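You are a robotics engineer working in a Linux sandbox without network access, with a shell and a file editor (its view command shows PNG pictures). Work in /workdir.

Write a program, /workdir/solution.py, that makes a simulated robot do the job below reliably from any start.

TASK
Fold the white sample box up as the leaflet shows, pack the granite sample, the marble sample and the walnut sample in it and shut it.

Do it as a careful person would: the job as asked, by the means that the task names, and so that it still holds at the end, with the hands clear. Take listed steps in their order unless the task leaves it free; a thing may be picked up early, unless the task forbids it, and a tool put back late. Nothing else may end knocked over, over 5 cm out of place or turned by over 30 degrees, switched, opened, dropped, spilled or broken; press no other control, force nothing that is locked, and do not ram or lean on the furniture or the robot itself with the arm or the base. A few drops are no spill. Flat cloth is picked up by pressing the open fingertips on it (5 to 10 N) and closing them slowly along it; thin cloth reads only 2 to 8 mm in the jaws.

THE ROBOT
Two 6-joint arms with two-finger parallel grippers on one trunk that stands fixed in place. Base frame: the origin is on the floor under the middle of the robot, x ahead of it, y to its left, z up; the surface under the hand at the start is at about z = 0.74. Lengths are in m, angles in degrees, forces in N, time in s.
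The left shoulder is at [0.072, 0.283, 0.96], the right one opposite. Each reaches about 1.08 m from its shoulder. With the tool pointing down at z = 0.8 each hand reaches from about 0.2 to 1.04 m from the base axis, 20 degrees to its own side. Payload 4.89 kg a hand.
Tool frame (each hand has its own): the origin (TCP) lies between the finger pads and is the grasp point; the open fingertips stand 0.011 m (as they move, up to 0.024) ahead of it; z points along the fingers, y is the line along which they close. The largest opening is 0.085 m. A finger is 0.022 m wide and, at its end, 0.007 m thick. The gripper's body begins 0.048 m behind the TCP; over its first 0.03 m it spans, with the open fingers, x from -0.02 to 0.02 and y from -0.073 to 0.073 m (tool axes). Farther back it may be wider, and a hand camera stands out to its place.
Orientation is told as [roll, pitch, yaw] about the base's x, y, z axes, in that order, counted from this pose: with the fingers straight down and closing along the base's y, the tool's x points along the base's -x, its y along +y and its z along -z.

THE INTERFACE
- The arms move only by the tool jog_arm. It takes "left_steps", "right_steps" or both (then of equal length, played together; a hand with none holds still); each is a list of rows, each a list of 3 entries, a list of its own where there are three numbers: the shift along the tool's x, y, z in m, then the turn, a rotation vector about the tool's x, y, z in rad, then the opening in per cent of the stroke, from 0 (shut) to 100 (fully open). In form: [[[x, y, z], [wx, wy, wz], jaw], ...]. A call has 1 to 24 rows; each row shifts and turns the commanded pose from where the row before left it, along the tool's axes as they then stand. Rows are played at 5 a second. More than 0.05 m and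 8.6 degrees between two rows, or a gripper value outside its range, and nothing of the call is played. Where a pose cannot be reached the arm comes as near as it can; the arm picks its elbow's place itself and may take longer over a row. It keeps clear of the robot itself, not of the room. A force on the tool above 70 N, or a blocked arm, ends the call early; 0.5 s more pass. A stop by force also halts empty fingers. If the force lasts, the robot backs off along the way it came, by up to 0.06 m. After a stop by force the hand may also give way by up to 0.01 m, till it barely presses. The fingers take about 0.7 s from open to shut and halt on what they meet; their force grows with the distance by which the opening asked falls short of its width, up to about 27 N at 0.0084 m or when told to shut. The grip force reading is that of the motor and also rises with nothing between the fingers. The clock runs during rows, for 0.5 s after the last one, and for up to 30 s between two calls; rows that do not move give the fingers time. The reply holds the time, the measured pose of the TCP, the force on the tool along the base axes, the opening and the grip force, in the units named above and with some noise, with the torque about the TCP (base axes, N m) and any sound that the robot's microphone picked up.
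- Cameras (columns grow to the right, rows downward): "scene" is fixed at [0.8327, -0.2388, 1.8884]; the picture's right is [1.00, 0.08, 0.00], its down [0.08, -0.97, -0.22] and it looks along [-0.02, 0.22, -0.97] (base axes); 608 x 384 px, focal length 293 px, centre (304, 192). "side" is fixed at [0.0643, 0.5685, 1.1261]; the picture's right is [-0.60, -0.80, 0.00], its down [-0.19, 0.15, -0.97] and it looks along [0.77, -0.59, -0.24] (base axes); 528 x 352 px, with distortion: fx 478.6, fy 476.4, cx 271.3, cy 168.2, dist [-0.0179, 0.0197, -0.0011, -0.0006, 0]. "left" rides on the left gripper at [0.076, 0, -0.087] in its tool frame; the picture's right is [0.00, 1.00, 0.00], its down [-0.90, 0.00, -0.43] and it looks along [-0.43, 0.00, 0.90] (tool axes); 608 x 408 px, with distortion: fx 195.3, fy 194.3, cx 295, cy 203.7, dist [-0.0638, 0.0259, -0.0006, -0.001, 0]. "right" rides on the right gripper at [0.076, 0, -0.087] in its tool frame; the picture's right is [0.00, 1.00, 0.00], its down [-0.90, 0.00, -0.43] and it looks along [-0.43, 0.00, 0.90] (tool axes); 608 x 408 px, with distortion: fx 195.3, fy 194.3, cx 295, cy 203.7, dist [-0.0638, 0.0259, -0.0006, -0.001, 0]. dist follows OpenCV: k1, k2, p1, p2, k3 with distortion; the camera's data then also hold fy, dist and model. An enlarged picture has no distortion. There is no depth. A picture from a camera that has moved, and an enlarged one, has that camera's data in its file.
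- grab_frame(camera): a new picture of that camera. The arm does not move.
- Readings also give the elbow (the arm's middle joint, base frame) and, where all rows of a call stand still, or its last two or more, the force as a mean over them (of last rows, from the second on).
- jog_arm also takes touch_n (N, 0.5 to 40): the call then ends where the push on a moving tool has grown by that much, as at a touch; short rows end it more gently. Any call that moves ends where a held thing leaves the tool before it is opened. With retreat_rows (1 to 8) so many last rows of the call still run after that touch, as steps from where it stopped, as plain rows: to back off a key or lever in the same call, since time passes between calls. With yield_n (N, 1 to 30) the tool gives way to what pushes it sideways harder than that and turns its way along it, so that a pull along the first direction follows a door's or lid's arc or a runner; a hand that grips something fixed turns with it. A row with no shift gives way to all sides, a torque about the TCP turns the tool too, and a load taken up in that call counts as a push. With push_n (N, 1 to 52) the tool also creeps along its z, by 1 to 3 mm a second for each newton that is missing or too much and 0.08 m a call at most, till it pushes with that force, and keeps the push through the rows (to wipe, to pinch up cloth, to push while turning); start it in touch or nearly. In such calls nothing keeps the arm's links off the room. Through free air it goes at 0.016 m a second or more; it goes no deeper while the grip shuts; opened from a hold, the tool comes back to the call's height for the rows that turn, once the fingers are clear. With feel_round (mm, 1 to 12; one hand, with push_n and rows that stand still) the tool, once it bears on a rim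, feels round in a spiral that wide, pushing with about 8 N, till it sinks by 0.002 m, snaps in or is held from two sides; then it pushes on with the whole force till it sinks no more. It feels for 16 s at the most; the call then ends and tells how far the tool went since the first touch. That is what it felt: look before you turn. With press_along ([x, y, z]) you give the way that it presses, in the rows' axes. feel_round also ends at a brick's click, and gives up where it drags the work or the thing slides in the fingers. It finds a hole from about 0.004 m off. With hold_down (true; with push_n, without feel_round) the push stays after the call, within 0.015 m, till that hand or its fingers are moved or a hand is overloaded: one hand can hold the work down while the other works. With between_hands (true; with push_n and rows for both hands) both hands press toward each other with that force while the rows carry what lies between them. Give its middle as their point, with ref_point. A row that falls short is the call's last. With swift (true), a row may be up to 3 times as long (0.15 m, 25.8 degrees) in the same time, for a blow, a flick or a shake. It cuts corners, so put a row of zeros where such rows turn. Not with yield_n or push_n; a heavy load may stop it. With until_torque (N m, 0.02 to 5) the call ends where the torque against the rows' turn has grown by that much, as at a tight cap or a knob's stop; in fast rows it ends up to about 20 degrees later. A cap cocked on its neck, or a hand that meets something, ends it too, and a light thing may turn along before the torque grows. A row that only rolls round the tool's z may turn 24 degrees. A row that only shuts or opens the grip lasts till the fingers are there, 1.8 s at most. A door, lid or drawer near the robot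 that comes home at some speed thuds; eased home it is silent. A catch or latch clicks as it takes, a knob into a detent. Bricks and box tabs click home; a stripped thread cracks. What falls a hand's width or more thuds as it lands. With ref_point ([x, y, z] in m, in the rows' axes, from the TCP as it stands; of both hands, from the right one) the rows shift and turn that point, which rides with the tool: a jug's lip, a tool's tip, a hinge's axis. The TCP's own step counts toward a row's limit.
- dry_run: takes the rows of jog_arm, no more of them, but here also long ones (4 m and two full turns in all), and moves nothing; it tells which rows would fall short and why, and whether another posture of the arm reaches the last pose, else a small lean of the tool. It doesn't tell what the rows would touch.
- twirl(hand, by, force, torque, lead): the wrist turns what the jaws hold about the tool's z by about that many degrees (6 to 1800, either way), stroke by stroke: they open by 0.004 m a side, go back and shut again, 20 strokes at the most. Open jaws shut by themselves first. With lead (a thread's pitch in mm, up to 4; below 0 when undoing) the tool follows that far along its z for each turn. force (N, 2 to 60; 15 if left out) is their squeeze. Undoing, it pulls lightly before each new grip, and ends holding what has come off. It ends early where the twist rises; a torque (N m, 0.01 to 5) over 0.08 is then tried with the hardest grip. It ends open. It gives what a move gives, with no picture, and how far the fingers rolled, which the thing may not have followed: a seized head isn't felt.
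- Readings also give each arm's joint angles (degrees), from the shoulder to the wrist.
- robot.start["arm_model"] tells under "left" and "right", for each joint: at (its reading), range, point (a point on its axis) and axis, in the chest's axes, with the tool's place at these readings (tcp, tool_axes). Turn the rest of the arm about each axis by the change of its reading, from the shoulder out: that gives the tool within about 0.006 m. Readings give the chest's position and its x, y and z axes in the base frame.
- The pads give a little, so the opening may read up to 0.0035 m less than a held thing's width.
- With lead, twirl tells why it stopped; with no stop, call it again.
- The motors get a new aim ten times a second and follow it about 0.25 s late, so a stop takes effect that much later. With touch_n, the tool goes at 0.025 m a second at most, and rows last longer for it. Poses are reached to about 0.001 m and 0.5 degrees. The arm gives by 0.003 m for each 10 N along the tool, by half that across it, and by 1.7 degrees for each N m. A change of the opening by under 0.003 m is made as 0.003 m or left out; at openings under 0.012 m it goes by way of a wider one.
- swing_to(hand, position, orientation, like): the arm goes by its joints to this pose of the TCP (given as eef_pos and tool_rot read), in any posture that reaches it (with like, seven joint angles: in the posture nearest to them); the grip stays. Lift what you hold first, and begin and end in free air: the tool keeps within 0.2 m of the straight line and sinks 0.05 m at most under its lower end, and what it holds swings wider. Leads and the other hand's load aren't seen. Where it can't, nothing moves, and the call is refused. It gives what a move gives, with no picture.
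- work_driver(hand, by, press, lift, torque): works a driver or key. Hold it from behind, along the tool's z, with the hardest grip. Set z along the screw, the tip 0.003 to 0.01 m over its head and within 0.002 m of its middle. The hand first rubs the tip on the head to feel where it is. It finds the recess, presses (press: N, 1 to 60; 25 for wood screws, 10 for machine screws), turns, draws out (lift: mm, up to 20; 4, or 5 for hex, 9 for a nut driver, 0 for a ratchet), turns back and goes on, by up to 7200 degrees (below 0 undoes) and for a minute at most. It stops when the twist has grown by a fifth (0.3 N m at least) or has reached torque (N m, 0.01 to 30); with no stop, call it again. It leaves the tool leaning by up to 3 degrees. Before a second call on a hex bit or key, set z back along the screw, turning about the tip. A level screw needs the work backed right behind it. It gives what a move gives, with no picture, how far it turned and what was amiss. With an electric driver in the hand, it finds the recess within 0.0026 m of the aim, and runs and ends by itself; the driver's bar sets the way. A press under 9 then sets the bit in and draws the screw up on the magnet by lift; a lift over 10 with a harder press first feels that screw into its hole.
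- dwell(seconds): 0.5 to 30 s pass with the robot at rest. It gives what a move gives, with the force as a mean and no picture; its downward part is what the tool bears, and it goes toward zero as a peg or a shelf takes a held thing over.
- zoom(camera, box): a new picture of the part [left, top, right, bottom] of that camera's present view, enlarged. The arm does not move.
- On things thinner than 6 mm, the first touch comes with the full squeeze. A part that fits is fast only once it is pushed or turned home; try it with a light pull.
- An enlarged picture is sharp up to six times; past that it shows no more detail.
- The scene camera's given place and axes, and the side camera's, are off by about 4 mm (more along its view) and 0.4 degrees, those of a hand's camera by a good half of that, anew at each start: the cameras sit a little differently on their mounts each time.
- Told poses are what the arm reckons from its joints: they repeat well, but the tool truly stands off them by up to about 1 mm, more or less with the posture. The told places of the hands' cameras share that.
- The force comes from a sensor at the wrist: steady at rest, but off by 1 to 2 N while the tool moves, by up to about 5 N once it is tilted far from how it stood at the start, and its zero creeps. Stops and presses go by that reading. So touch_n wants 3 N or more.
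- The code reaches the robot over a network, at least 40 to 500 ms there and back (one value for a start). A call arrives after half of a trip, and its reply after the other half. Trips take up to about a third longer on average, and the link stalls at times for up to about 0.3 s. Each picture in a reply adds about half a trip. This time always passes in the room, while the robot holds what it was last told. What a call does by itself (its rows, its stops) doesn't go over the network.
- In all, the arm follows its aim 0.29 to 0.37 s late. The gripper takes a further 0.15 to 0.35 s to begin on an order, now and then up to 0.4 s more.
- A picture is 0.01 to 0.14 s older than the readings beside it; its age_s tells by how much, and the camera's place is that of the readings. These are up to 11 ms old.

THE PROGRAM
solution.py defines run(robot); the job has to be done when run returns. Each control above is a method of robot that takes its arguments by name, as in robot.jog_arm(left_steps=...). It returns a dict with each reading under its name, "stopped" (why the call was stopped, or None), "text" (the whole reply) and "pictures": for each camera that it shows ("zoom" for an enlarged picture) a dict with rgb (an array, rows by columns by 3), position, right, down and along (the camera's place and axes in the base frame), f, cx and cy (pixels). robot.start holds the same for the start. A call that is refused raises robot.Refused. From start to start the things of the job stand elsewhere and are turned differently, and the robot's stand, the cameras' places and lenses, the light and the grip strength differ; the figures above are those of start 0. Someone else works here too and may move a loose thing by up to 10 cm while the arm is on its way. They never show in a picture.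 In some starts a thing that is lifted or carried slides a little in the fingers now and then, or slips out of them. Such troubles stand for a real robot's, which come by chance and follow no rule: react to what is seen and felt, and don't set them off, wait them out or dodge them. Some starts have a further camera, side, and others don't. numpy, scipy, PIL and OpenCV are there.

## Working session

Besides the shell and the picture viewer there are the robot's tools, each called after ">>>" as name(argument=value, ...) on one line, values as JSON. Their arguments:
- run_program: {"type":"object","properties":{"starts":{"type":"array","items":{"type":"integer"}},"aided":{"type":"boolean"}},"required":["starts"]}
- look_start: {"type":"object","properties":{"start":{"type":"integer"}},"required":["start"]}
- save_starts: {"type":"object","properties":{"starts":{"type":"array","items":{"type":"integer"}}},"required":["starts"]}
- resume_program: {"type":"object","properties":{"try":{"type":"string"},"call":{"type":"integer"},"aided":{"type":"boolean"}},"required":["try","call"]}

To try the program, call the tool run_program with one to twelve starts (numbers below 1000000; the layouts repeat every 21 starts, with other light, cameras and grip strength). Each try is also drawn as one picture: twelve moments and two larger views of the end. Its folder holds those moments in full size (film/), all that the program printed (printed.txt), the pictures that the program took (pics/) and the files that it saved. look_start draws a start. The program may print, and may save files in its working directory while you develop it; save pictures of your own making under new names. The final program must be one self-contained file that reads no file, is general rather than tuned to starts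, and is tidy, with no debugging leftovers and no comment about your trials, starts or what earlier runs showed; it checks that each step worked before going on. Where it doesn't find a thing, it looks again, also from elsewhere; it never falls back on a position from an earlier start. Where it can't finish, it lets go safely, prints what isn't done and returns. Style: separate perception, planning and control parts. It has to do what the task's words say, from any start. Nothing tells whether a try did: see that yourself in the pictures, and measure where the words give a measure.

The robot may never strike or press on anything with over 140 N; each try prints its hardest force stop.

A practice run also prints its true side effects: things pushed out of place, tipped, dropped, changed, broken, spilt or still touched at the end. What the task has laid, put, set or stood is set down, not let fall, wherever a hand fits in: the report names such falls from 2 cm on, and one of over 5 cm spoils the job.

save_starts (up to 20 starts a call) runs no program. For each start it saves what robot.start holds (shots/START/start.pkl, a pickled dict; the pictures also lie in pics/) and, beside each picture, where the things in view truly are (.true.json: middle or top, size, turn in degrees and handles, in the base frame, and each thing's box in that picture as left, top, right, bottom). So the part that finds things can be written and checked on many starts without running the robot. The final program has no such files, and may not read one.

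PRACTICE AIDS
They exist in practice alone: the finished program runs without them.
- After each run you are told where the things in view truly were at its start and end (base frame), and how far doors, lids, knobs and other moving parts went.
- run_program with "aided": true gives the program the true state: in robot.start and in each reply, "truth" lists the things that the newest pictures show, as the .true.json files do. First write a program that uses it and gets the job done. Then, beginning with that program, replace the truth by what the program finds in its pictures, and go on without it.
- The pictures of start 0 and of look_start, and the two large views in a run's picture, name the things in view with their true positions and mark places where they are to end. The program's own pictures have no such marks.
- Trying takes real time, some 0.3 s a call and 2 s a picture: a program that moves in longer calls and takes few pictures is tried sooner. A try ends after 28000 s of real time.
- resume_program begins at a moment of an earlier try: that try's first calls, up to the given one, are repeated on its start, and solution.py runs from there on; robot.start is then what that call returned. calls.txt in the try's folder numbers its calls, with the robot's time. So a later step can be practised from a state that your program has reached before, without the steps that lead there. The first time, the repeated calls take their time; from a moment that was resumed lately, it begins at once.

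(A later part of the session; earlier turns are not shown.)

```bash
cd /workdir && cat src/5_job.py
```

```text
# ======================================================================================
# The job
# ======================================================================================

CARD_GRIP = (1.0, 6.0)
SIDES = ('side_r', 'side_l')
FRONT_EARS, BACK_EARS = ('ear_fr', 'ear_fl'), ('ear_br', 'ear_bl')
FRONT = ('front', 'rim', 'inner')
TUCKS = ('wing_l', 'wing_r', 'flap')
RAISED = 72.0  # a crease that rests at this angle or more counts as folded
OVERBENT = 147.0
CREEP = 10.0  # seconds for which an overbent crease is held, so that it takes a set
LID_PARTS = ('back', 'lid', *TUCKS)
ATTEMPTS = 4


class Job:
    def __init__(self, robot):
        self.robot, self.rig, self.troubles = robot, Rig(robot), (Fault, robot.Refused)
        self.cameras = {hand: Camera() for hand in HANDS}
        self.box = self.edge = None
        self.samples, self.packed = {}, []

    # ---- looking

    def picture(self, hand):
        return View(self.robot.grab_frame(camera=hand)['pictures'][hand], self.cameras[hand], self.rig.width(hand))

    def look(self, poses):
        with suppress(OutOfReach):
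            self.rig.move({hand: [(there, STROKE)] + [there] * 2 for hand, there in poses.items()})
        return [self.picture(hand) for hand in poses]

    def park(self, *hands):
        self.rig.move({hand: PARK[hand] for hand in hands or HANDS})

    def survey(self):
        """Finds the blank, the table's edge and the samples, and calibrates the hands' cameras."""
        self.rig.move({hand: shift(z=max(0, 1050 - self.rig.aim[hand][2, 3])) @ self.rig.aim[hand] for hand in HANDS})
        for poses in table_views():
            views = self.look(poses)
            blank = find_blank(views)
            if blank:
                views += self.look(next(box_views(blank.point(0, 60))))
                self.box = calibrate(views, blank)
                if self.box:
                    break
        else:
            raise Fault('the blank is not in sight')
        self.edge = find_edge(views, self.box)
        self.samples = find_samples(views[:2], self.box, self.edge)
        if len(self.samples) < len(SAMPLES):
            self.park('right')
            self.locate_samples()

    def measure(self, *free):
        """Updates the box's place and the named creases from a picture of each hand."""
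        middle = (0, 130, 40) if 'back' in free else (0, 60, 0) if self.unfolded(SIDES) else (0, 0, 0)
        for poses in box_views(self.box.point(*middle)):
            box = fit_box(self.look(poses), self.box, free)
            if box:
                self.box = box
                return box
        raise Fault('the box is not in sight')

    def locate_samples(self):
        """Looks the table over, from one place after another till all samples that are not packed show."""
        self.samples = {}
        for there in sample_views():
            self.samples.update(find_samples(self.look({'left': there}), self.box, self.edge))
            self.samples = {name: place for name, place in self.samples.items() if name not in self.packed}
            if len(self.samples) + len(self.packed) == len(SAMPLES):
                return

    def unfolded(self, names):
        return [name for name in names if self.box.angles[name] < RAISED]

    # ---- folding

    def drag_blank(self, goal):
        """Drags the blank under two fingertips, a little too far because they slip."""
        rig, box = self.rig, self.box
        error = np.append((goal - box.place)[:2], wrap(goal[2] - box.place[2]))
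        route = route_blank(box, goal + error * [0.15, 0.1, 0.3], self.samples.values(), self.edge)
        spots = {'left': box.point(0, -125, CARD), 'right': box.point(-30, 230, CARD)}
        self.park()
        for hand, heading in (('left', -60), ('right', 75)):
            rig.press(hand, pressing(spots[hand], heading), 10)
        motions = [on_table(*place) @ inv(box.pose) for place in route]
        rig.move({hand: [shift(*(apply(motion, spot) - spot)) @ rig.aim[hand] for motion in motions]
                  for hand, spot in spots.items()})
        self.box = box.moved(goal)
        rig.lift_off(*HANDS)

    def bring_to_edge(self, goal):
        """Gets the blank near enough to its place for the near side wall to overhang the table's edge."""
        for _ in range(5):
            error = self.box.place - goal
            if -35 < error[0] < 25 and abs(error[1]) < 35 and abs(wrap(error[2])) < 7:
                return
            self.drag_blank(goal)
            self.measure(*SIDES)
        raise Fault('the blank does not slide to the edge')

    def raise_sides(self):
        """The left hand creases the near wall and tips the box up by it; the right hand takes the far wall."""
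        if not self.unfolded(SIDES):
            return
        rig, goal = self.rig, folding_place(self.samples.values(), self.edge)
        self.bring_to_edge(goal)
        self.park()
        rest = self.box.angles['side_r']
        rig.go('left', [(near_pinch(self.box, 90, 200), 55), shift(-30) @ near_pinch(self.box, (90 + rest) / 2, 130),
                        near_pinch(self.box, rest, 70)])
        rig.ease('left', near_pinch(self.box, rest))
        rig.grasp('left', *CARD_GRIP)
        self.box = self.box.moved(goal)
        rig.go('left', near_pinch(self.box, rest), step=5, turn=1)
        rig.go('left', [near_pinch(self.box, angle) for angle in np.linspace(rest, OVERBENT, 24)[1:]])
        self.box = self.box.folded(side_r=85)
        rig.wait(CREEP + 2)
        rig.go('left', [near_pinch(self.box, angle) for angle in np.linspace(OVERBENT, 86, 10)])
        if self.unfolded(['side_l']):
            self.raise_far_side()
        else:
            self.back_off('left')
        self.measure(*SIDES, *FRONT_EARS, *BACK_EARS)
        if self.unfolded(SIDES):
            raise Fault('a side wall does not stand')

    def raise_far_side(self, tip=65):
        rig, box, tipped = self.rig, self.box, self.edge.tipped
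        rest = box.angles['side_l']
        tipping = [tipped(angle) @ near_pinch(box, 86) for angle in np.linspace(0, tip, 12)]
        rig.go('left', tipping)
        try:
            rig.go('right', [(tipped(tip) @ far_pinch(box, rest, 110), STROKE), tipped(tip) @ far_pinch(box, rest, 80)])
            rig.ease('right', tipped(tip) @ far_pinch(box, rest))
            rig.grasp('right', *CARD_GRIP)
        except Fault:
            self.back_off('right')
            if rig.held['left']:
                rig.go('left', tipping[::-1])
            raise
        rig.release('left', 34)
        rig.go('left', [tipped(tip) @ near_pinch(box, 86, 90), shift(z=150) @ tipped(tip) @ near_pinch(box, 86, 120)])
        rig.go('right', [tipped(tip * (1 - part)) @ far_pinch(box, rest + (75 - rest) * part)
                         for part in np.linspace(0, 1, 14)[1:]])
        rig.go('right', [far_pinch(box, angle) for angle in np.linspace(75, OVERBENT, 14)[1:]])
        self.box = box.folded(side_l=87, **dict.fromkeys(FRONT_EARS + BACK_EARS, -9))
        rig.wait(CREEP + 2)
        rig.go('right', [far_pinch(box, angle) for angle in np.linspace(OVERBENT, 88, 10)])
        rig.release('right', 30)
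        rig.rise('right', 150)

    def slide_tray(self, goal, tolerance):
        """Takes the tray by a wall and slides it to a place, unless it is within (x, y, yaw) of that."""
        rig = self.rig
        for _ in range(3):
            box = self.box
            start = np.append(box.place[:2], goal[2] + wrap(box.place[2] - goal[2]))
            if (np.abs(start - goal) < tolerance).all():
                return
            grip, thickness = (SIDE_GRIP, CARD_GRIP) if self.unfolded(FRONT) else (FRONT_GRIP, (5, 15))
            self.park()
            rig.go('right', [(shift(z=70) @ box.pose @ grip, 28), shift(z=35) @ box.pose @ grip])
            rig.ease('right', box.pose @ grip)
            rig.grasp('right', *thickness)
            rig.go('right', [on_table(*place) @ grip for place in between(start, goal, 8, 4.3)])
            self.box = box.moved(goal)
            rig.release('right', 25)
            rig.rise('right', 100)
            self.measure(*LID_PARTS[:2] if abs(wrap(goal[2] - 90)) < 45 else ())
        raise Fault('the tray does not stay where it is slid')

    def fold_ears(self, names, hand, holder, spot):
        rig = self.rig
        if not self.unfolded(names):
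            return
        self.slide_tray(folding_place(self.samples.values(), self.edge), (25, 40, 8))
        self.park()
        rig.press(holder, holding_down(holder, self.box.point(*spot, CARD)), 20)
        for name in self.unfolded(names):
            box, camera = self.box, -1 if name.endswith('r') else 1
            rest = box.angles[name]
            rig.go(hand, [(ear_pinch(box, name, rest, camera, 70), 38), ear_pinch(box, name, rest, camera, 35)])
            rig.ease(hand, ear_pinch(box, name, rest, camera))
            rig.grasp(hand, *CARD_GRIP)
            rig.go(hand, [ear_pinch(box, name, angle, camera) for angle in np.linspace(rest, 145, 22)[1:]])
            self.box = box.folded(**{name: 85})
            rig.wait(CREEP)
            rig.go(hand, [ear_pinch(box, name, angle, camera) for angle in np.linspace(145, 85, 9)[1:]])
            rig.release(hand, 25)
            rig.go(hand, ear_pinch(box, name, 85, camera, 70))
        rig.rise(hand, 60)
        rig.lift_off(holder)
        self.measure(*names)
        if self.unfolded(names):
            raise Fault('an ear does not stay in')

    def fold_front_ears(self):
        self.fold_ears(FRONT_EARS, 'left', 'right', (-10, 30))

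    def fold_back_ears(self):
        self.fold_ears(BACK_EARS, 'right', 'left', (0, -20))

    def roll_front_wall(self):
        """Hooks the overhanging corner, raises the wall, rolls it over the ears and clicks its tabs home."""
        self.slide_tray(folding_place(self.samples.values(), self.edge), (6, 40, 2.5))
        rig, box, u = self.rig, self.box, 40
        self.park()
        rig.press('right', holding_down('right', box.point(-10, 30, CARD)), 20)
        rig.go('left', [rolling(box, 84, 0, 0, 50, 0, offset=(25, 80)), rolling(box, 84, 0, 0, 50, 0, offset=(18, 25))])
        rig.ease('left', [rolling(box, 84, 0, 0, 50, 0, offset=(14, -6)), rolling(box, 84, 0, 0, 50, 0, offset=(0, -6))])
        rig.go('left', [rolling(box, 84 - 0.9 * max(0, a - 15), a, min(a, 12), 50, 0) for a in range(0, 66, 5)])
        rig.go('left', [rolling(box, u, 68, 12, 48, 20), rolling(box, u, 72, 12, 47, 45)]
               + [rolling(box, u, front, 12, 45, 45, 34) for front in (76, 80, 85, 90)])
        rig.go('left', [rolling_over(box, u, bend) for bend in range(22, 156, 7)])
        self.box = box.folded(front=90, rim=82, inner=97, side_r=90, side_l=90, ear_fr=90, ear_fl=90)
        locked = self.lock_tabs(u)
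        rig.release('left', 22)
        rig.go('left', rocking(box, u, 0, 70))
        rig.rise('left', 60)
        rig.lift_off('right')
        if not locked:
            raise Fault('the tabs did not click home')
        self.measure()

    def lock_tabs(self, u):
        """Rocks the shut fingers on the doubled wall: that walks the tabs over the floor, then into their slots."""
        rig, clicks = self.rig, self.rig.clicks
        strokes = ((8, 13), (0, 12))
        for attempt in range(16):
            for tilt, height in strokes:
                rig.go('left', [(rocking(self.box, u, tilt, height), 0)] * 2)
            if rig.clicks > clicks:
                return True
            lift = 3 * (attempt // 4)
            doubled = rig.width('left') < 3 * CARD + 2
            strokes = ((10, 15 + lift), (-12 - lift, 8), (0, 9)) if doubled else ((-14, 10), (2, 14 + lift))
        return False

    def turn_lid_to_robot(self):
        """Swings the tray round, so that the lid overhangs the table's edge."""
        self.slide_tray(self.edge.place(130, -180, 90), (15, 25, 5))

    def crease_tuck(self, name, hand, top, lean, flip, lid_angles=None):
        """Overbends a wing or the flap, so that it rests at about a right angle."""
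        rig, box = self.rig, self.box
        rest = box.angles[name]

        def grip(angle, gap=17):
            part = min(1.0, (angle - rest) / (100 - rest)) if lid_angles else 0
            lid = {key: box.angles[key] + (value - box.angles[key]) * part for key, value in (lid_angles or {}).items()}
            return pinching(box.folded(**lid, **{name: angle}), name, 0, gap, lean, flip)

        rig.go(hand, [(shift(z=40) @ grip(rest, 90), 68), grip(rest, 60)])
        rig.ease(hand, grip(rest))
        rig.grasp(hand, *CARD_GRIP)
        rig.go(hand, [grip(angle) for angle in np.linspace(rest, top, 24)[1:]])
        self.box = box.folded(**{name: 88})
        rig.wait(CREEP)
        rig.go(hand, [grip(angle) for angle in np.linspace(top, 90, 9)[1:]])
        rig.release(hand, 34)
        rig.go(hand, grip(90, 90))
        rig.rise(hand, 80)

    def raise_back_wall(self):
        """Lifts the lid by a wing till the back wall stands, and lets it sink again."""
        self.turn_lid_to_robot()
        rig, box = self.rig, self.box
        rest = box.angles['back']

        def grip(angle, gap=15):
            return pinching(box.folded(back=angle), 'wing_l', 0, gap, -20)

        self.park()
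        rig.press('left', holding_down('left', box.point(-10, -20, CARD)), 20)
        rig.go('right', [(grip(rest + 40, 100), 60), grip(rest, 70)])
        rig.ease('right', grip(rest))
        rig.grasp('right', *CARD_GRIP)
        rig.go('right', [grip(angle) for angle in np.linspace(rest, 92, 20)[1:]])
        self.box = box.folded(back=36)
        rig.wait(CREEP)
        rig.go('right', [grip(angle) for angle in np.linspace(92, 42, 10)[1:]])
        rig.release('right', 42)
        rig.go('right', grip(42, 90))
        rig.rise('right', 100)
        rig.lift_off('left')
        if self.measure(*LID_PARTS).angles['back'] < 18:
            raise Fault('the back wall lies flat again')

    def fold_tucks(self):
        rig = self.rig
        for name in self.unfolded(TUCKS):
            self.turn_lid_to_robot()
            self.park()
            if name == 'flap':
                self.crease_tuck(name, 'left', 151, 20, -1, {'back': 30, 'lid': 3})
            else:
                hand, holder, u = ('right', 'left', 30) if name == 'wing_l' else ('left', 'right', -30)
                rig.press(holder, holding_down(holder, self.box.point(u, -55, CARD)), 20)
                self.crease_tuck(name, hand, 149, -22, 1)
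                self.park(hand)
                rig.lift_off(holder)
            self.measure(*LID_PARTS)
        if self.unfolded(TUCKS):
            raise Fault('a wing or the flap does not stay up')

    # ---- packing

    def obstacles(self, name):
        others = [sample_outline(place) for other, place in self.samples.items() if other != name]
        tray = [self.box.point(u, v)[:2] for u in np.linspace(-100, 100, 11) for v in np.linspace(-104, 104, 11)]
        return np.vstack(others + [tray])

    def slide_sample(self, name):
        rig, place = self.rig, self.samples[name]
        way = next(slides(place, self.obstacles(name), self.edge), None)
        if way is None:
            raise Fault(f'there is no room to draw the {name} sample nearer')
        heading = bearing(place[:2] - LEFT_ARM_BASE) - 8
        rig.press('left', pressing(np.append(place[:2], TABLE + SAMPLE[2]), heading, 48), 8)
        rig.go('left', shift(*way[:2]) @ rig.aim['left'], step=8)
        rig.lift_off('left')

    def free_sample(self, name):
        """Finds a sample and slides it till the left hand can take it."""
        for _ in range(4):
            self.locate_samples()
            if name not in self.samples:
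                raise Fault(f'the {name} sample is not in sight')
            place = self.samples[name]
            grip = sample_grip(place)
            if (grip_opening(place, self.obstacles(name))
                    and self.rig.reaches('left', [grip @ shift(z=-100), shift(z=70) @ grip, grip])):
                return
            self.slide_sample(name)
        raise Fault(f'the {name} sample cannot be reached')

    def take_sample(self, name):
        """Grips a sample after a close look; returns the pose of the grip."""
        rig, place = self.rig, self.samples[name]
        views = self.look({'left': sample_grip(place) @ shift(z=-100)})
        seen = find_samples(views, self.box, self.edge).get(name)
        if seen is None or norm((seen - place)[:2]) > 15:
            raise Fault(f'the {name} sample has moved')
        place = self.samples[name] = seen
        grip, opening = sample_grip(place), grip_opening(place, self.obstacles(name))
        if not opening:
            raise Fault(f'there is no room for the fingers beside the {name} sample')
        rig.go('left', [(grip @ shift(z=-60), opening), grip @ shift(z=-30)], step=20)
        rig.ease('left', grip)
        rig.grasp('left', 40, 48)
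        if abs(sample_shift(self.picture('left'), place)) > 8:
            raise Fault(f'the {name} sample does not lie in the middle of the fingers')
        return grip

    def pack(self, name):
        rig = self.rig
        self.park('right')
        self.free_sample(name)
        u, v, turn = PLACES[len(self.packed)]
        put = shift(z=CARD) @ sample_grip(np.append(self.box.point(u, v)[:2], self.box.place[2] + turn))
        grip = self.take_sample(name)
        rig.go('left', [shift(z=60) @ grip, shift(z=57) @ put], step=25)
        if not rig.go('left', shift(z=-6) @ put, step=5, touch=5) or rig.aim['left'][2, 3] > put[2, 3] + 12:
            rig.go('left', [shift(z=57) @ put, shift(z=60) @ grip, shift(z=20) @ grip], step=25)
            raise Fault(f'the {name} sample does not come to rest on the floor of the box')
        rig.release('left', 56)
        self.packed.append(name)
        rig.rise('left', 90)

    # ---- shutting

    def shut(self):
        """Swings the lid over with a fingertip, draws the flap in behind the front wall and presses it home."""
        self.measure(*LID_PARTS)
        self.turn_lid_to_robot()
        rig, box = self.rig, self.box
        back, start = box.angles['back'], box.angles['back'] + box.angles['lid']
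        self.park()
        rig.go('right', [(shift(z=60) @ lid_push(box, back, start, -150, 15), 0), lid_push(box, back, start, -140, 18)])
        rig.go('right', lid_push(box, back, start, -70, 18), step=20)
        rig.go('right', [lid_push(box, max(back, np.interp(slope, [35, 80, 140], [33, 65, 90])), slope)
                         for slope in np.linspace(start, 145, 34)[1:]])
        self.box = box.folded(back=89, lid=91)
        rig.go('right', [straddling(box, 155, 0, 0)] + [straddling(box, 160, opening, 0) for opening in (0, 12, 24, 36, 46)])
        rig.go('right', [straddling(box, 162, 46, tilt) for tilt in (8, 16, 24, 28)])
        rig.go('right', [straddling(box, 163, *grip) for grip in ((40, 30), (35, 33), (31, 36), (31, 36))])
        rig.ease('right', [straddling(box, slope, 31, 36 - 0.7 * (slope - 163)) for slope in (165, 167, 169, 171, 172)])
        rig.go('right', [straddling(box, 172, 42, tilt) for tilt in (25, 16, 8, 0, -6)]
               + [straddling(box, 173, opening, -6) for opening in (30, 15, 0, 0)])
        rig.ease('right', [straddling(box, slope, 0, 0) for slope in (175, 178, 181)])
        rig.wait(3)
        rig.lift_off('right')
        self.measure('back', 'lid')
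        if self.box.angles['back'] + self.box.angles['lid'] < 176:
            raise Fault('the lid does not stay shut')

    # ---- the whole

    def back_off(self, hand):
        """Sets down what the hand carries, lets go and withdraws."""
        rig = self.rig
        if rig.held[hand] and rig.width(hand) > 30:
            rig.go(hand, shift(z=TABLE + 10 - rig.aim[hand][2, 3]) @ rig.aim[hand], step=5, touch=5)
        if rig.held[hand] or rig.width(hand) > 1:
            rig.release(hand, min(STROKE, rig.width(hand) + 20))
        if rig.aim[hand][2, 3] < 1000:
            rig.go(hand, rig.aim[hand] @ shift(z=-60), step=15)
            rig.rise(hand, max(0, 1000 - rig.aim[hand][2, 3]))

    def clear_hands(self):
        for hand in sorted(HANDS, key=lambda hand: -self.rig.aim[hand][2, 3]):
            for _ in range(3):
                try:
                    self.back_off(hand)
                    break
                except self.troubles as trouble:
                    print(f'While withdrawing the {hand} hand: {trouble}.')

    def steps(self):
        """What is to be done, how, and the creases that have to be measured before another attempt."""
        return ([('find the things', self.survey, None),
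                 ('raise the side walls', self.raise_sides, SIDES + FRONT_EARS + BACK_EARS),
                 ('fold the front ears in', self.fold_front_ears, SIDES + FRONT_EARS),
                 ('roll the front wall over', self.roll_front_wall, FRONT),
                 ('fold the back ears in', self.fold_back_ears, BACK_EARS),
                 ('raise the back wall', self.raise_back_wall, LID_PARTS),
                 ('fold the wings and the flap', self.fold_tucks, LID_PARTS)]
                + [(f'pack the {name} sample', lambda name=name: self.pack(name), LID_PARTS) for name in SAMPLES]
                + [('shut the box', self.shut, LID_PARTS)])

    def attempt(self, what, step, creases):
        for number in range(ATTEMPTS):
            try:
                if number and creases:
                    self.park()
                    self.measure(*creases)
                step()
                return True
            except self.troubles as trouble:
                print(f'Trying to {what}: {trouble}.')
                self.clear_hands()
        return False

    def run(self):
        steps = self.steps()
        while steps and self.attempt(*steps[0]):
            steps.pop(0)
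        if steps:
            print('Not done: ' + '; '.join(what for what, *_ in steps) + '.')
        else:
            print('The samples are packed and the box is shut.')
        self.attempt('park the hands', self.park, None)


def run(robot):
    Job(robot).run()
```

```bash
cd /workdir && cat src/2_perception.py
```

```text
# ======================================================================================
# Perception
# ======================================================================================

class Camera:
    """What has been learnt about a hand's camera: its error on the mount, and how card and table look."""

    def __init__(self):
        self.error = np.zeros(6)
        self.white = self.table = None


def nudge(error):
    return pose(cv2.Rodrigues(np.radians(error[3:]))[0], error[:3])


class View:
    """A picture of a hand's camera."""

    def __init__(self, picture, camera, opening=STROKE):
        self.camera, self.rgb = camera, np.float32(picture['rgb'])
        gap, tips = np.interp(opening, [0, STROKE], [-0.05, 0.3]), np.interp(opening, [0, STROKE], [-0.02, 0.1])
        self.fingers = [gap, gap + 0.04, 0.58, 0.85, 1.6], [0.55, tips, tips, 0.4, 0.8]
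        self.told = pose(np.stack([picture[axis] for axis in ('right', 'down', 'along')], 1),
                         1000 * np.array(picture['position']))
        self.focal = np.array([picture['f'], picture.get('fy', picture['f'])])
        self.centre = np.array([picture['cx'], picture['cy']]) - 0.5
        self.distortion = picture.get('dist', [0] * 5)
        self.develop()

    def develop(self):
        """Works out the view's pose and how much like white card each pixel looks."""
        self.pose = self.told @ nudge(self.camera.error)
        white = self.camera.white
        self.colour = self.rgb / (np.percentile(self.rgb, 95, (0, 1)) if white is None else white)
        light = self.colour.mean(2)
        tint = norm(cv2.GaussianBlur(self.colour - light[..., None], (0, 0), 0.8), axis=2)
        self.whiteness = light - (0 if white is None else 2.5) * tint
        if self.camera.table is not None:
            self.develop_cover(np.log(self.camera.table / white))

    def develop_cover(self, table):
        """Hue runs from 0 for the table's to 1 for grey, whatever the shade; cover is 1 where the table is hidden."""
        relative = np.log(np.maximum(cv2.GaussianBlur(self.colour, (0, 0), 0.8), 0.02)) - table
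        toward_grey = table.mean() - table
        self.hue = relative @ toward_grey / max(toward_grey @ toward_grey, 1e-3)
        self.cover = np.clip(np.maximum(1.25 * self.hue - 0.25, 4 * relative.mean(2) - 1.4), 0, 1)

    def project(self, points):
        """The pixels of some points, and whether these lie in the picture and clear of the fingers."""
        seen = apply(inv(self.pose), points)
        x, y = np.moveaxis(np.clip(seen[..., :2] / np.maximum(seen[..., 2:], 1), -2, 2), -1, 0)
        k1, k2, p1, p2, k3 = self.distortion
        r = x * x + y * y
        scale = 1 + r * (k1 + r * (k2 + r * k3))
        pixels = np.stack([x * scale + 2 * p1 * x * y + p2 * (r + 2 * x * x),
                           y * scale + 2 * p2 * x * y + p1 * (r + 2 * y * y)], -1) * self.focal + self.centre
        clear = y < np.interp(np.abs(x), *self.fingers)
        return pixels, clear & (pixels >= 1).all(-1) & (pixels <= np.array(self.rgb.shape[1::-1]) - 2).all(-1)

    def read(self, image, points):
        """The values of a one-channel image at some points in the room; nan where these are not in view."""
        pixels, seen = self.project(points)
        values = ndimage.map_coordinates(image, np.moveaxis(pixels[..., ::-1], -1, 0), order=1)
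        return np.where(seen, values, np.nan)

    def read_colour(self, image, points):
        return np.stack([self.read(image[..., channel], points) for channel in range(3)], -1)


def edge_table(spacing=7.0):
    """Points along all panels' edges: panel number, point, outward direction, whether it is a cut edge."""
    rows = []
    for number, (name, corners) in enumerate(OUTLINES.items()):
        for a, b in zip(corners, np.roll(corners, -1, 0)):
            count = max(1, int(norm(b - a) / spacing))
            out = level(bearing(b - a) - 90)
            for part in (np.arange(count) + 0.5) / count:
                point = a + part * (b - a)
                beyond = tuple(point + 0.5 * out[:2])
                cut = all(cv2.pointPolygonTest(np.float32(other), beyond, False) < 0 for other in OUTLINES.values())
                tab = 3 * (name == 'inner' and out[1] < -0.9 and 37 < abs(point[0]) < 71)
                if name != 'floor':
                    rows.append((number, np.append(point, CARD / 2) + tab * out, out, cut))
    return [np.array(column) for column in zip(*rows)]


def half_planes(corners, count=6):
    outs = [unit(bearing(b - a) - 90) for a, b in zip(corners, np.roll(corners, -1, 0))]
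    return np.resize([[*out, -out @ corner] for out, corner in zip(outs, corners)], (count, 3))


EDGE_PANEL, EDGE_POINT, EDGE_OUT, EDGE_CUT = edge_table()
PANEL_BOUNDS = np.array([half_planes(corners) for corners in OUTLINES.values()])
ROLLED = ((0, 0), (12, 25), (25, 50), (37, 72), (60, 85), (82, 97))  # rim and inner wall bend together
MOVES_WITH = np.array([[hangs_on(panel, crease) for crease in CREASES] for panel in PANELS])


def dot(a, b):
    return (a * b).sum(-1, keepdims=True)


def normalised(vectors):
    return vectors / np.maximum(norm(vectors, axis=-1, keepdims=True), 1e-9)


def card_depths(box, eye, points):
    """For each panel, how far behind each point the line of sight meets it; inf where it does not."""
    back = inv(np.array([box.panel(name) for name in PANELS]))
    eyes = (back[:, :3, :3] @ eye + back[:, :3, 3])[:, None]
    rays = normalised(points - eye) @ back[:, :3, :3].transpose(0, 2, 1)
    reach = (CARD / 2 - eyes[..., 2]) / np.where(np.abs(rays[..., 2]) < 1e-9, 1e-9, rays[..., 2])
    spots = eyes[..., :2] + reach[..., None] * rays[..., :2]
    inside = (spots @ PANEL_BOUNDS[..., :2].transpose(0, 2, 1) + PANEL_BOUNDS[:, None, :, 2] < 0).all(-1)
    return np.where(inside & (reach > 0), reach - norm(points - eye, axis=-1), np.inf)


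class Contour:
    """The places where a view should show white card ending: the box's outline and its brown cut edges."""

    def __init__(self, box, view, every=1):
        eye, panel, cut = view.pose[:3, 3], EDGE_PANEL[::every], EDGE_CUT[::every]
        poses = np.array([box.panel(name) for name in PANELS])[panel]
        point = np.einsum('nij,nj->ni', poses[:, :3, :3], EDGE_POINT[::every]) + poses[:, :3, 3]
        out, face = np.einsum('nij,nj->ni', poses[:, :3, :3], EDGE_OUT[::every]), poses[:, :3, 2]
        ray = normalised(point - eye)
        across = np.cross(np.cross(face, out), ray)
        length = norm(across, axis=-1)
        across = normalised(across * np.sign(dot(across, out)))
        shown = -np.sign(dot(ray, face)) * face
        border = point + CARD / 2 * np.where(cut[:, None], shown, across)
        depths = np.array([card_depths(box, eye, border + gap * across) for gap in (-2, 6)])
        depths[:, panel, np.arange(len(panel))] = np.inf
        backed, outline = np.isfinite(depths[0]).any(0), np.isinf(depths[1]).all(0)
        unhidden, brown = depths.min((0, 1)) > -3, cut & (dot(ray, out)[:, 0] < -0.3)
        inner = unhidden & (outline | brown) & ((np.abs(dot(ray, face)[:, 0]) > 0.12) | brown & backed)
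        outer = unhidden & brown & ~outline

        def both(first, second):
            return np.concatenate([first[inner], second[outer]])

        self.panel, self.outline = both(panel, panel), both(outline, outline)
        self.point, self.across = both(border, point - CARD / 2 * shown), both(across, -across)
        self.weight = both(length * np.where(cut & ~outer, 1, 0.6), length * 0.6)
        self.pixel = norm(self.point - eye, axis=-1) / view.focal[0]

    def profiles(self, view, offsets):
        """The whiteness across the contour, at so many pixels outward."""
        steps = (self.across * self.pixel[:, None])[:, None] * np.asarray(offsets)[:, None]
        return view.read(view.whiteness, self.point[:, None] + steps)

    def match(self, view, reach):
        """For each point, how many pixels outward the picture shows the edge, and how clearly (0 to 1)."""
        offsets = np.arange(-reach - 1.5, reach + 1.6, 0.5)
        values = self.profiles(view, offsets)
        drop = np.nan_to_num(values[:, :-4] - values[:, 4:])
        offsets, rows = offsets[2:-2], np.arange(len(drop))
        best = 1 + (np.sqrt(np.abs(drop)) * np.sign(drop) / (1 + (offsets / reach) ** 2))[:, 1:-1].argmax(1)
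        for _ in range(2):
            best = np.clip(best + np.array([drop[rows, best + k] for k in (-1, 0, 1)]).argmax(0) - 1, 1, len(offsets) - 2)
        before, peak, after = (drop[rows, best + k] for k in (-1, 0, 1))
        found = offsets[best] + 0.25 * np.clip((after - before) / np.maximum(2 * peak - before - after, 1e-6), -1, 1)
        clearness = np.clip((peak - 0.05) / 0.12, 0, 1) * (peak >= np.maximum(before, after))
        return found, np.where(np.isnan(values).any(1), np.nan, clearness)


def agreement(views, box, every=2):
    """How well the pictures bear out a box; tolerant of a few pixels."""
    total = 0.0
    for view in views:
        contour = Contour(box, view, every)
        values = contour.profiles(view, (-5, -2.5, -1, 1, 2.5, 5))
        near = np.maximum.reduce([values[:, 1] - values[:, 3], values[:, 2] - values[:, 4], values[:, 2] - values[:, 3]])
        near = np.clip(near / 0.2, 0, 1) * np.clip((values[:, 1:3].max(1) - 0.3) / 0.15, 0, 1)
        wide = np.where(contour.outline, np.clip((values[:, 0] - values[:, 5]) / 0.25, -1, 1), near)
        total += np.nansum(contour.weight * (0.6 * near + 0.4 * wide - 0.35))
    return total * every


def best_place(place, outlines, reach, turn, steps):
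    """The place near a given one at which outlines show the most contrast, and that contrast.

    An outline is a view, an image, points, and for each point the step across the outline.
    """
    span, turns = (np.arange(-(most // step), most // step + 1) * step for most, step in zip((reach, turn), steps))
    shifts = np.stack(np.meshgrid(span, span, [0]), -1).reshape(-1, 1, 3)
    scores = np.zeros((len(turns), len(shifts)))
    for row, angle in zip(scores, turns):
        motion = turn_about(np.append(place[:2], 0), Z, angle)
        for view, image, points, across in outlines:
            inside, outside = (view.read(image, apply(motion, points + side * across) + shifts) for side in (-1, 1))
            row += np.nansum(np.clip(inside - outside, -0.5, 0.5), 1)
    best = np.unravel_index(scores.argmax(), scores.shape)
    return place + shifts[best[1], 0] + Z * turns[best[0]], scores[best]


def search_place(views, box, reach, turn, steps):
    outlines = []
    for view in views:
        contour = Contour(box, view, 4)
        outlines.append((view, view.whiteness, contour.point[contour.outline], contour.across[contour.outline] * steps[0]))
    return box.moved(best_place(box.place, outlines, reach, turn, steps)[0])


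def search_angles(views, box, names):
    """Tries each crease through its range; the angle that was expected wins a tie."""
    for name in names:
        if name == 'front':
            trials = [box.folded(front=angle, rim=rim, inner=inner) for rim, inner in ROLLED
                      for angle in np.arange(0, 97, 3)]
        elif name not in ('rim', 'inner'):
            trials = [box.folded(**{name: angle}) for angle in np.arange(-24, 118, 1.5 if name in ('back', 'lid') else 3)]
        else:
            continue
        box = max([box] + trials, key=lambda trial: agreement(views, trial) + 1.5 * (trial is box))
    return box


def refine(views, box, free, mount=(0.0, 0.0)):
    """Fits place and angles to the edges in the pictures; each view may be a little off its pose.

    With mount (mm, degrees), all views of a camera may also be off together by about that much.
    Returns the box, the views' errors and the share of the box's edges that was found.
    """
    together = np.array([[a.camera is b.camera for a in views] for b in views])
    spread = np.kron(together, np.diag(np.repeat(mount, 3) ** 2)) + np.diag(np.tile(np.repeat((0.7, 0.08), 3), len(views)) ** 2)
    prior = linalg.block_diag(np.diag([1e-4] * 3 + [15.0 ** -2 if name in free else 1.5 ** -2 for name in CREASES]), inv(spread))
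    start = np.concatenate([box.place, [box.angles[name] for name in CREASES], np.zeros(6 * len(views))])
    state, first, poses = start.copy(), 3 + len(CREASES), [view.pose for view in views]
    for reach in (7, 5, 4, 3, 2, 2):
        normal, pull = prior.copy(), prior @ (start - state)
        found = expected = 0.0
        pivots, hinges = map(np.array, zip(*map(box.crease, CREASES)))
        for number, view in enumerate(views):
            own = slice(first + 6 * number, first + 6 * number + 6)
            view.pose = poses[number] @ nudge(state[own])
            contour = Contour(box, view)
            offset, clearness = contour.match(view, reach)
            point, across = contour.point, contour.across / contour.pixel[:, None]
            slopes = np.zeros((len(point), len(state)))
            slopes[:, :2] = across[:, :2]
            slopes[:, 2] = np.radians(np.cross(point - box.pose[:3, 3], across)[:, 2])
            slopes[:, 3:first] = np.radians(dot(np.cross(point[:, None] - pivots, across[:, None]), hinges)[..., 0])
            slopes[:, 3:first] *= MOVES_WITH[contour.panel]
            moment = np.radians(np.cross(point - view.pose[:3, 3], across))
            slopes[:, own] = -np.hstack([across @ view.pose[:3, :3], moment @ view.pose[:3, :3]])
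            weight = contour.weight * np.nan_to_num(clearness) / (1 + (3 * offset / reach) ** 2)
            normal += slopes.T @ (weight[:, None] * slopes)
            pull += slopes.T @ (weight * offset)
            found += contour.weight @ (np.nan_to_num(clearness) * (np.abs(offset) < 1.3))
            expected += contour.weight @ ~np.isnan(clearness)
            view.pose = poses[number]
        state += np.linalg.solve(normal, pull)
        box = Box(state[:3], dict(zip(CREASES, state[3:first])))
    return box, state[first:].reshape(-1, 6), found / max(expected, 40)



def level_grid(xs, ys, z):
    return np.stack(np.meshgrid(xs, ys, [z], indexing='ij'), -1)[:, :, 0]


def cast(view, points, z):
    """Where the lines of sight through some points meet a level plane."""
    eye = view.pose[:3, 3]
    return eye + (points - eye) * (z - eye[2]) / (points[:, 2:] - eye[2])


def sample_silhouette(view, place, step):
    """A sample's outline in a view, as best_place takes it."""
    foot = sample_outline(place, SAMPLE[1])
    corners = np.vstack([np.pad(foot, ((0, 0), (0, 1)), constant_values=TABLE + z) for z in (0, SAMPLE[2])])
    hull = cv2.convexHull(np.float32(cast(view, corners, SAMPLE_MIDDLE)[:, :2]))[:, 0]
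    rows = [(np.append(a + part * (b - a), SAMPLE_MIDDLE), step * level(bearing(b - a) - 90))
            for a, b in zip(hull, np.roll(hull, -1, 0))
            for part in np.arange(2.5, norm(b - a), 5) / norm(b - a)]
    return [view, view.cover, *map(np.array, zip(*rows))]


def map_table(views, box, xs, ys, z):
    """Maps of a level plane: where the table is covered, and where it is bare or only hidden by the box."""
    total, seen, boxed = np.zeros((3, len(xs), len(ys)), np.float32)
    for view in views:
        cover = view.read(view.cover, level_grid(xs, ys, z))
        for name in PANELS:
            corners = (cast(view, box.corners(name), z)[:, 1::-1] - [ys[0], xs[0]]) / [ys[1] - ys[0], xs[1] - xs[0]]
            for image, value in ((cover, np.nan), (boxed, 1)):
                cv2.fillConvexPoly(image, np.int32(np.round(corners)), value)
        total += np.nan_to_num(cover)
        seen += ~np.isnan(cover)
    return total / np.maximum(seen, 1), np.where(seen > 0, 1 - total / np.maximum(seen, 1), 0.8 * boxed)


def find_edge(views, box):
    """The straight line before the box beyond which the table begins."""
    xs, ys = np.arange(-450, 0) + box.place[0], np.arange(-700, 300, 5.0)
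    covered, bare = map_table(views, box, xs, ys, TABLE)
    steps = np.roll(covered, 4, 0) * np.roll(bare * (bare + covered > 0.9), -4, 0)
    steps = ndimage.uniform_filter1d(steps, 8, 0)
    headings, (rows, columns) = np.arange(-12, 12, 0.2), np.indices(steps.shape)
    scores = np.array([ndimage.map_coordinates(steps, [rows - ys * np.tan(np.radians(heading)), columns], order=1).mean(1)
                       for heading in headings])
    best = np.unravel_index(scores.argmax(), scores.shape)
    if scores[best] < 0.15:
        raise Fault("the table's edge is not in sight")
    return Edge(xs[best[1]] - 2, headings[best[0]])  # blur spreads the floor's strong hue on to the table


def sample_candidates(views, box, edge, cell=3.0):
    """Places outside the box where something of a sample's size has bare table on three sides, clearest first."""
    xs, ys = np.arange(edge.x - 60, edge.x + 560, cell), np.arange(-600, 540, cell)
    grid = level_grid(xs, ys, SAMPLE_MIDDLE)
    covered, bare = map_table(views, box, xs, ys, SAMPLE_MIDDLE)
    span, yaws, scores = np.arange(-24, 25) * cell, np.arange(0, 180, 10), []

    def mean(image, window):
        return cv2.filter2D(image, -1, window / window.sum(), borderType=cv2.BORDER_CONSTANT)

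    for yaw in yaws:
        local = (level_grid(span, span, 0) @ rotation(Z, yaw))[..., :2]
        beyond = np.abs(local) - SAMPLE[:2] / 2
        sides = np.sort([mean(bare, (np.abs(beyond[..., k] - 13) < 6) & (beyond[..., 1 - k] < 0) & (sign * local[..., k] > 0))
                         for k in (0, 1) for sign in (-1, 1)], 0)
        scores.append(mean(covered, beyond.max(-1) < 0) + 0.2 * sides[0] + 0.8 * sides[1] - 1)
    score, yaw = np.max(scores, 0) * (edge.distance(grid) > 0), yaws[np.argmax(scores, 0)]
    while score.max() > 0.56:
        best = np.unravel_index(score.argmax(), score.shape)
        yield np.append(grid[best][:2], yaw[best])
        score[norm(grid - grid[best], axis=-1) < SAMPLE[1] - 3] = 0


def fit_sample(views, place):
    for reach, turn, steps in ((12, 15, (3, 3)), (3, 3, (1, 1))):
        place, _ = best_place(place, [sample_silhouette(view, place, steps[0] + 1) for view in views], reach, turn, steps)
    return place


def sample_shift(view, place):
    """How far along its length a sample between the fingers lies from a place."""
    def contrast(along):
        _, image, points, across = sample_silhouette(view, place + along * level(place[2]), 2)
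        return np.nansum(view.read(image, points - across) - view.read(image, points + across))

    return max(np.arange(-60, 61, 2), key=contrast)


def material(views, place):
    """Tells the samples apart: walnut is red, marble is light, granite is neither."""
    top = apply(on_table(*place), level_grid(np.linspace(-38, 38, 20), np.linspace(-16, 16, 9), SAMPLE[2]))
    hue = np.nanmedian([view.read(view.hue, top) for view in views])
    light = np.nanmedian([view.read(view.colour.mean(2), top) for view in views])
    return 'walnut' if hue > 1.8 else 'marble' if light > 0.68 else 'granite'


def find_samples(views, box, edge):
    """The places of the samples that are seen lying on the table."""
    samples = {}
    for place in sample_candidates(views, box, edge):
        place = fit_sample(views, place)
        samples.setdefault(material(views, place), place)
    return samples


def fit_box(views, guess, free):
    """The box as the pictures show it, or None; it is sought near the guess first, then farther off."""
    for reach, turn, steps in ((0, 0, (1, 1)), (140, 60, (10, 5))):
        box = search_place(views, guess, reach, turn, steps)
        box = search_angles(views, search_place(views, box, 28, 6, (7, 2)), free)
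        box, _, found = refine(views, box, free)
        if found > 0.62:
            return box
    return None


def find_blank(views):
    """Seeks the flat blank all over the table and learns from it how card and table look to each camera."""
    box = search_place(views, Box([800, -180, 180]), 260, 180, (20, 8))
    box = search_place(views, box, 21, 8, (7, 2))
    card = apply(box.pose, level_grid(np.arange(-80, 81, 10), np.arange(-170, 320, 10), CARD))
    table = np.vstack([box.point(u, v) for u in (-190, -160, 160, 190) for v in range(-200, 400, 10)]
                      + [box.point(u, v) for u in range(-190, 200, 10) for v in (-260, -240, -220, 400, 420, 440)])
    for view in views:
        view.camera.white = np.nanmedian(view.read_colour(view.rgb, card), (0, 1))
        view.camera.table = np.nanmedian(view.read_colour(view.rgb, table), 0)
        if not (view.camera.white > view.camera.table).all():
            view.camera.white = view.camera.table = None
            return None
    return calibrate(views, box)


def calibrate(views, blank):
    """Learns from pictures of the blank how the cameras sit on their mounts; returns the blank, or None."""
    for view in views:
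        view.camera.error = np.zeros(6)
        view.develop()
    blank, errors, found = refine(views, blank, (), (2.3, 0.25))
    if found < 0.75:
        return None
    for view in views:
        view.camera.error = errors[[other.camera is view.camera for other in views]].mean(0)
        view.develop()
    return blank
```

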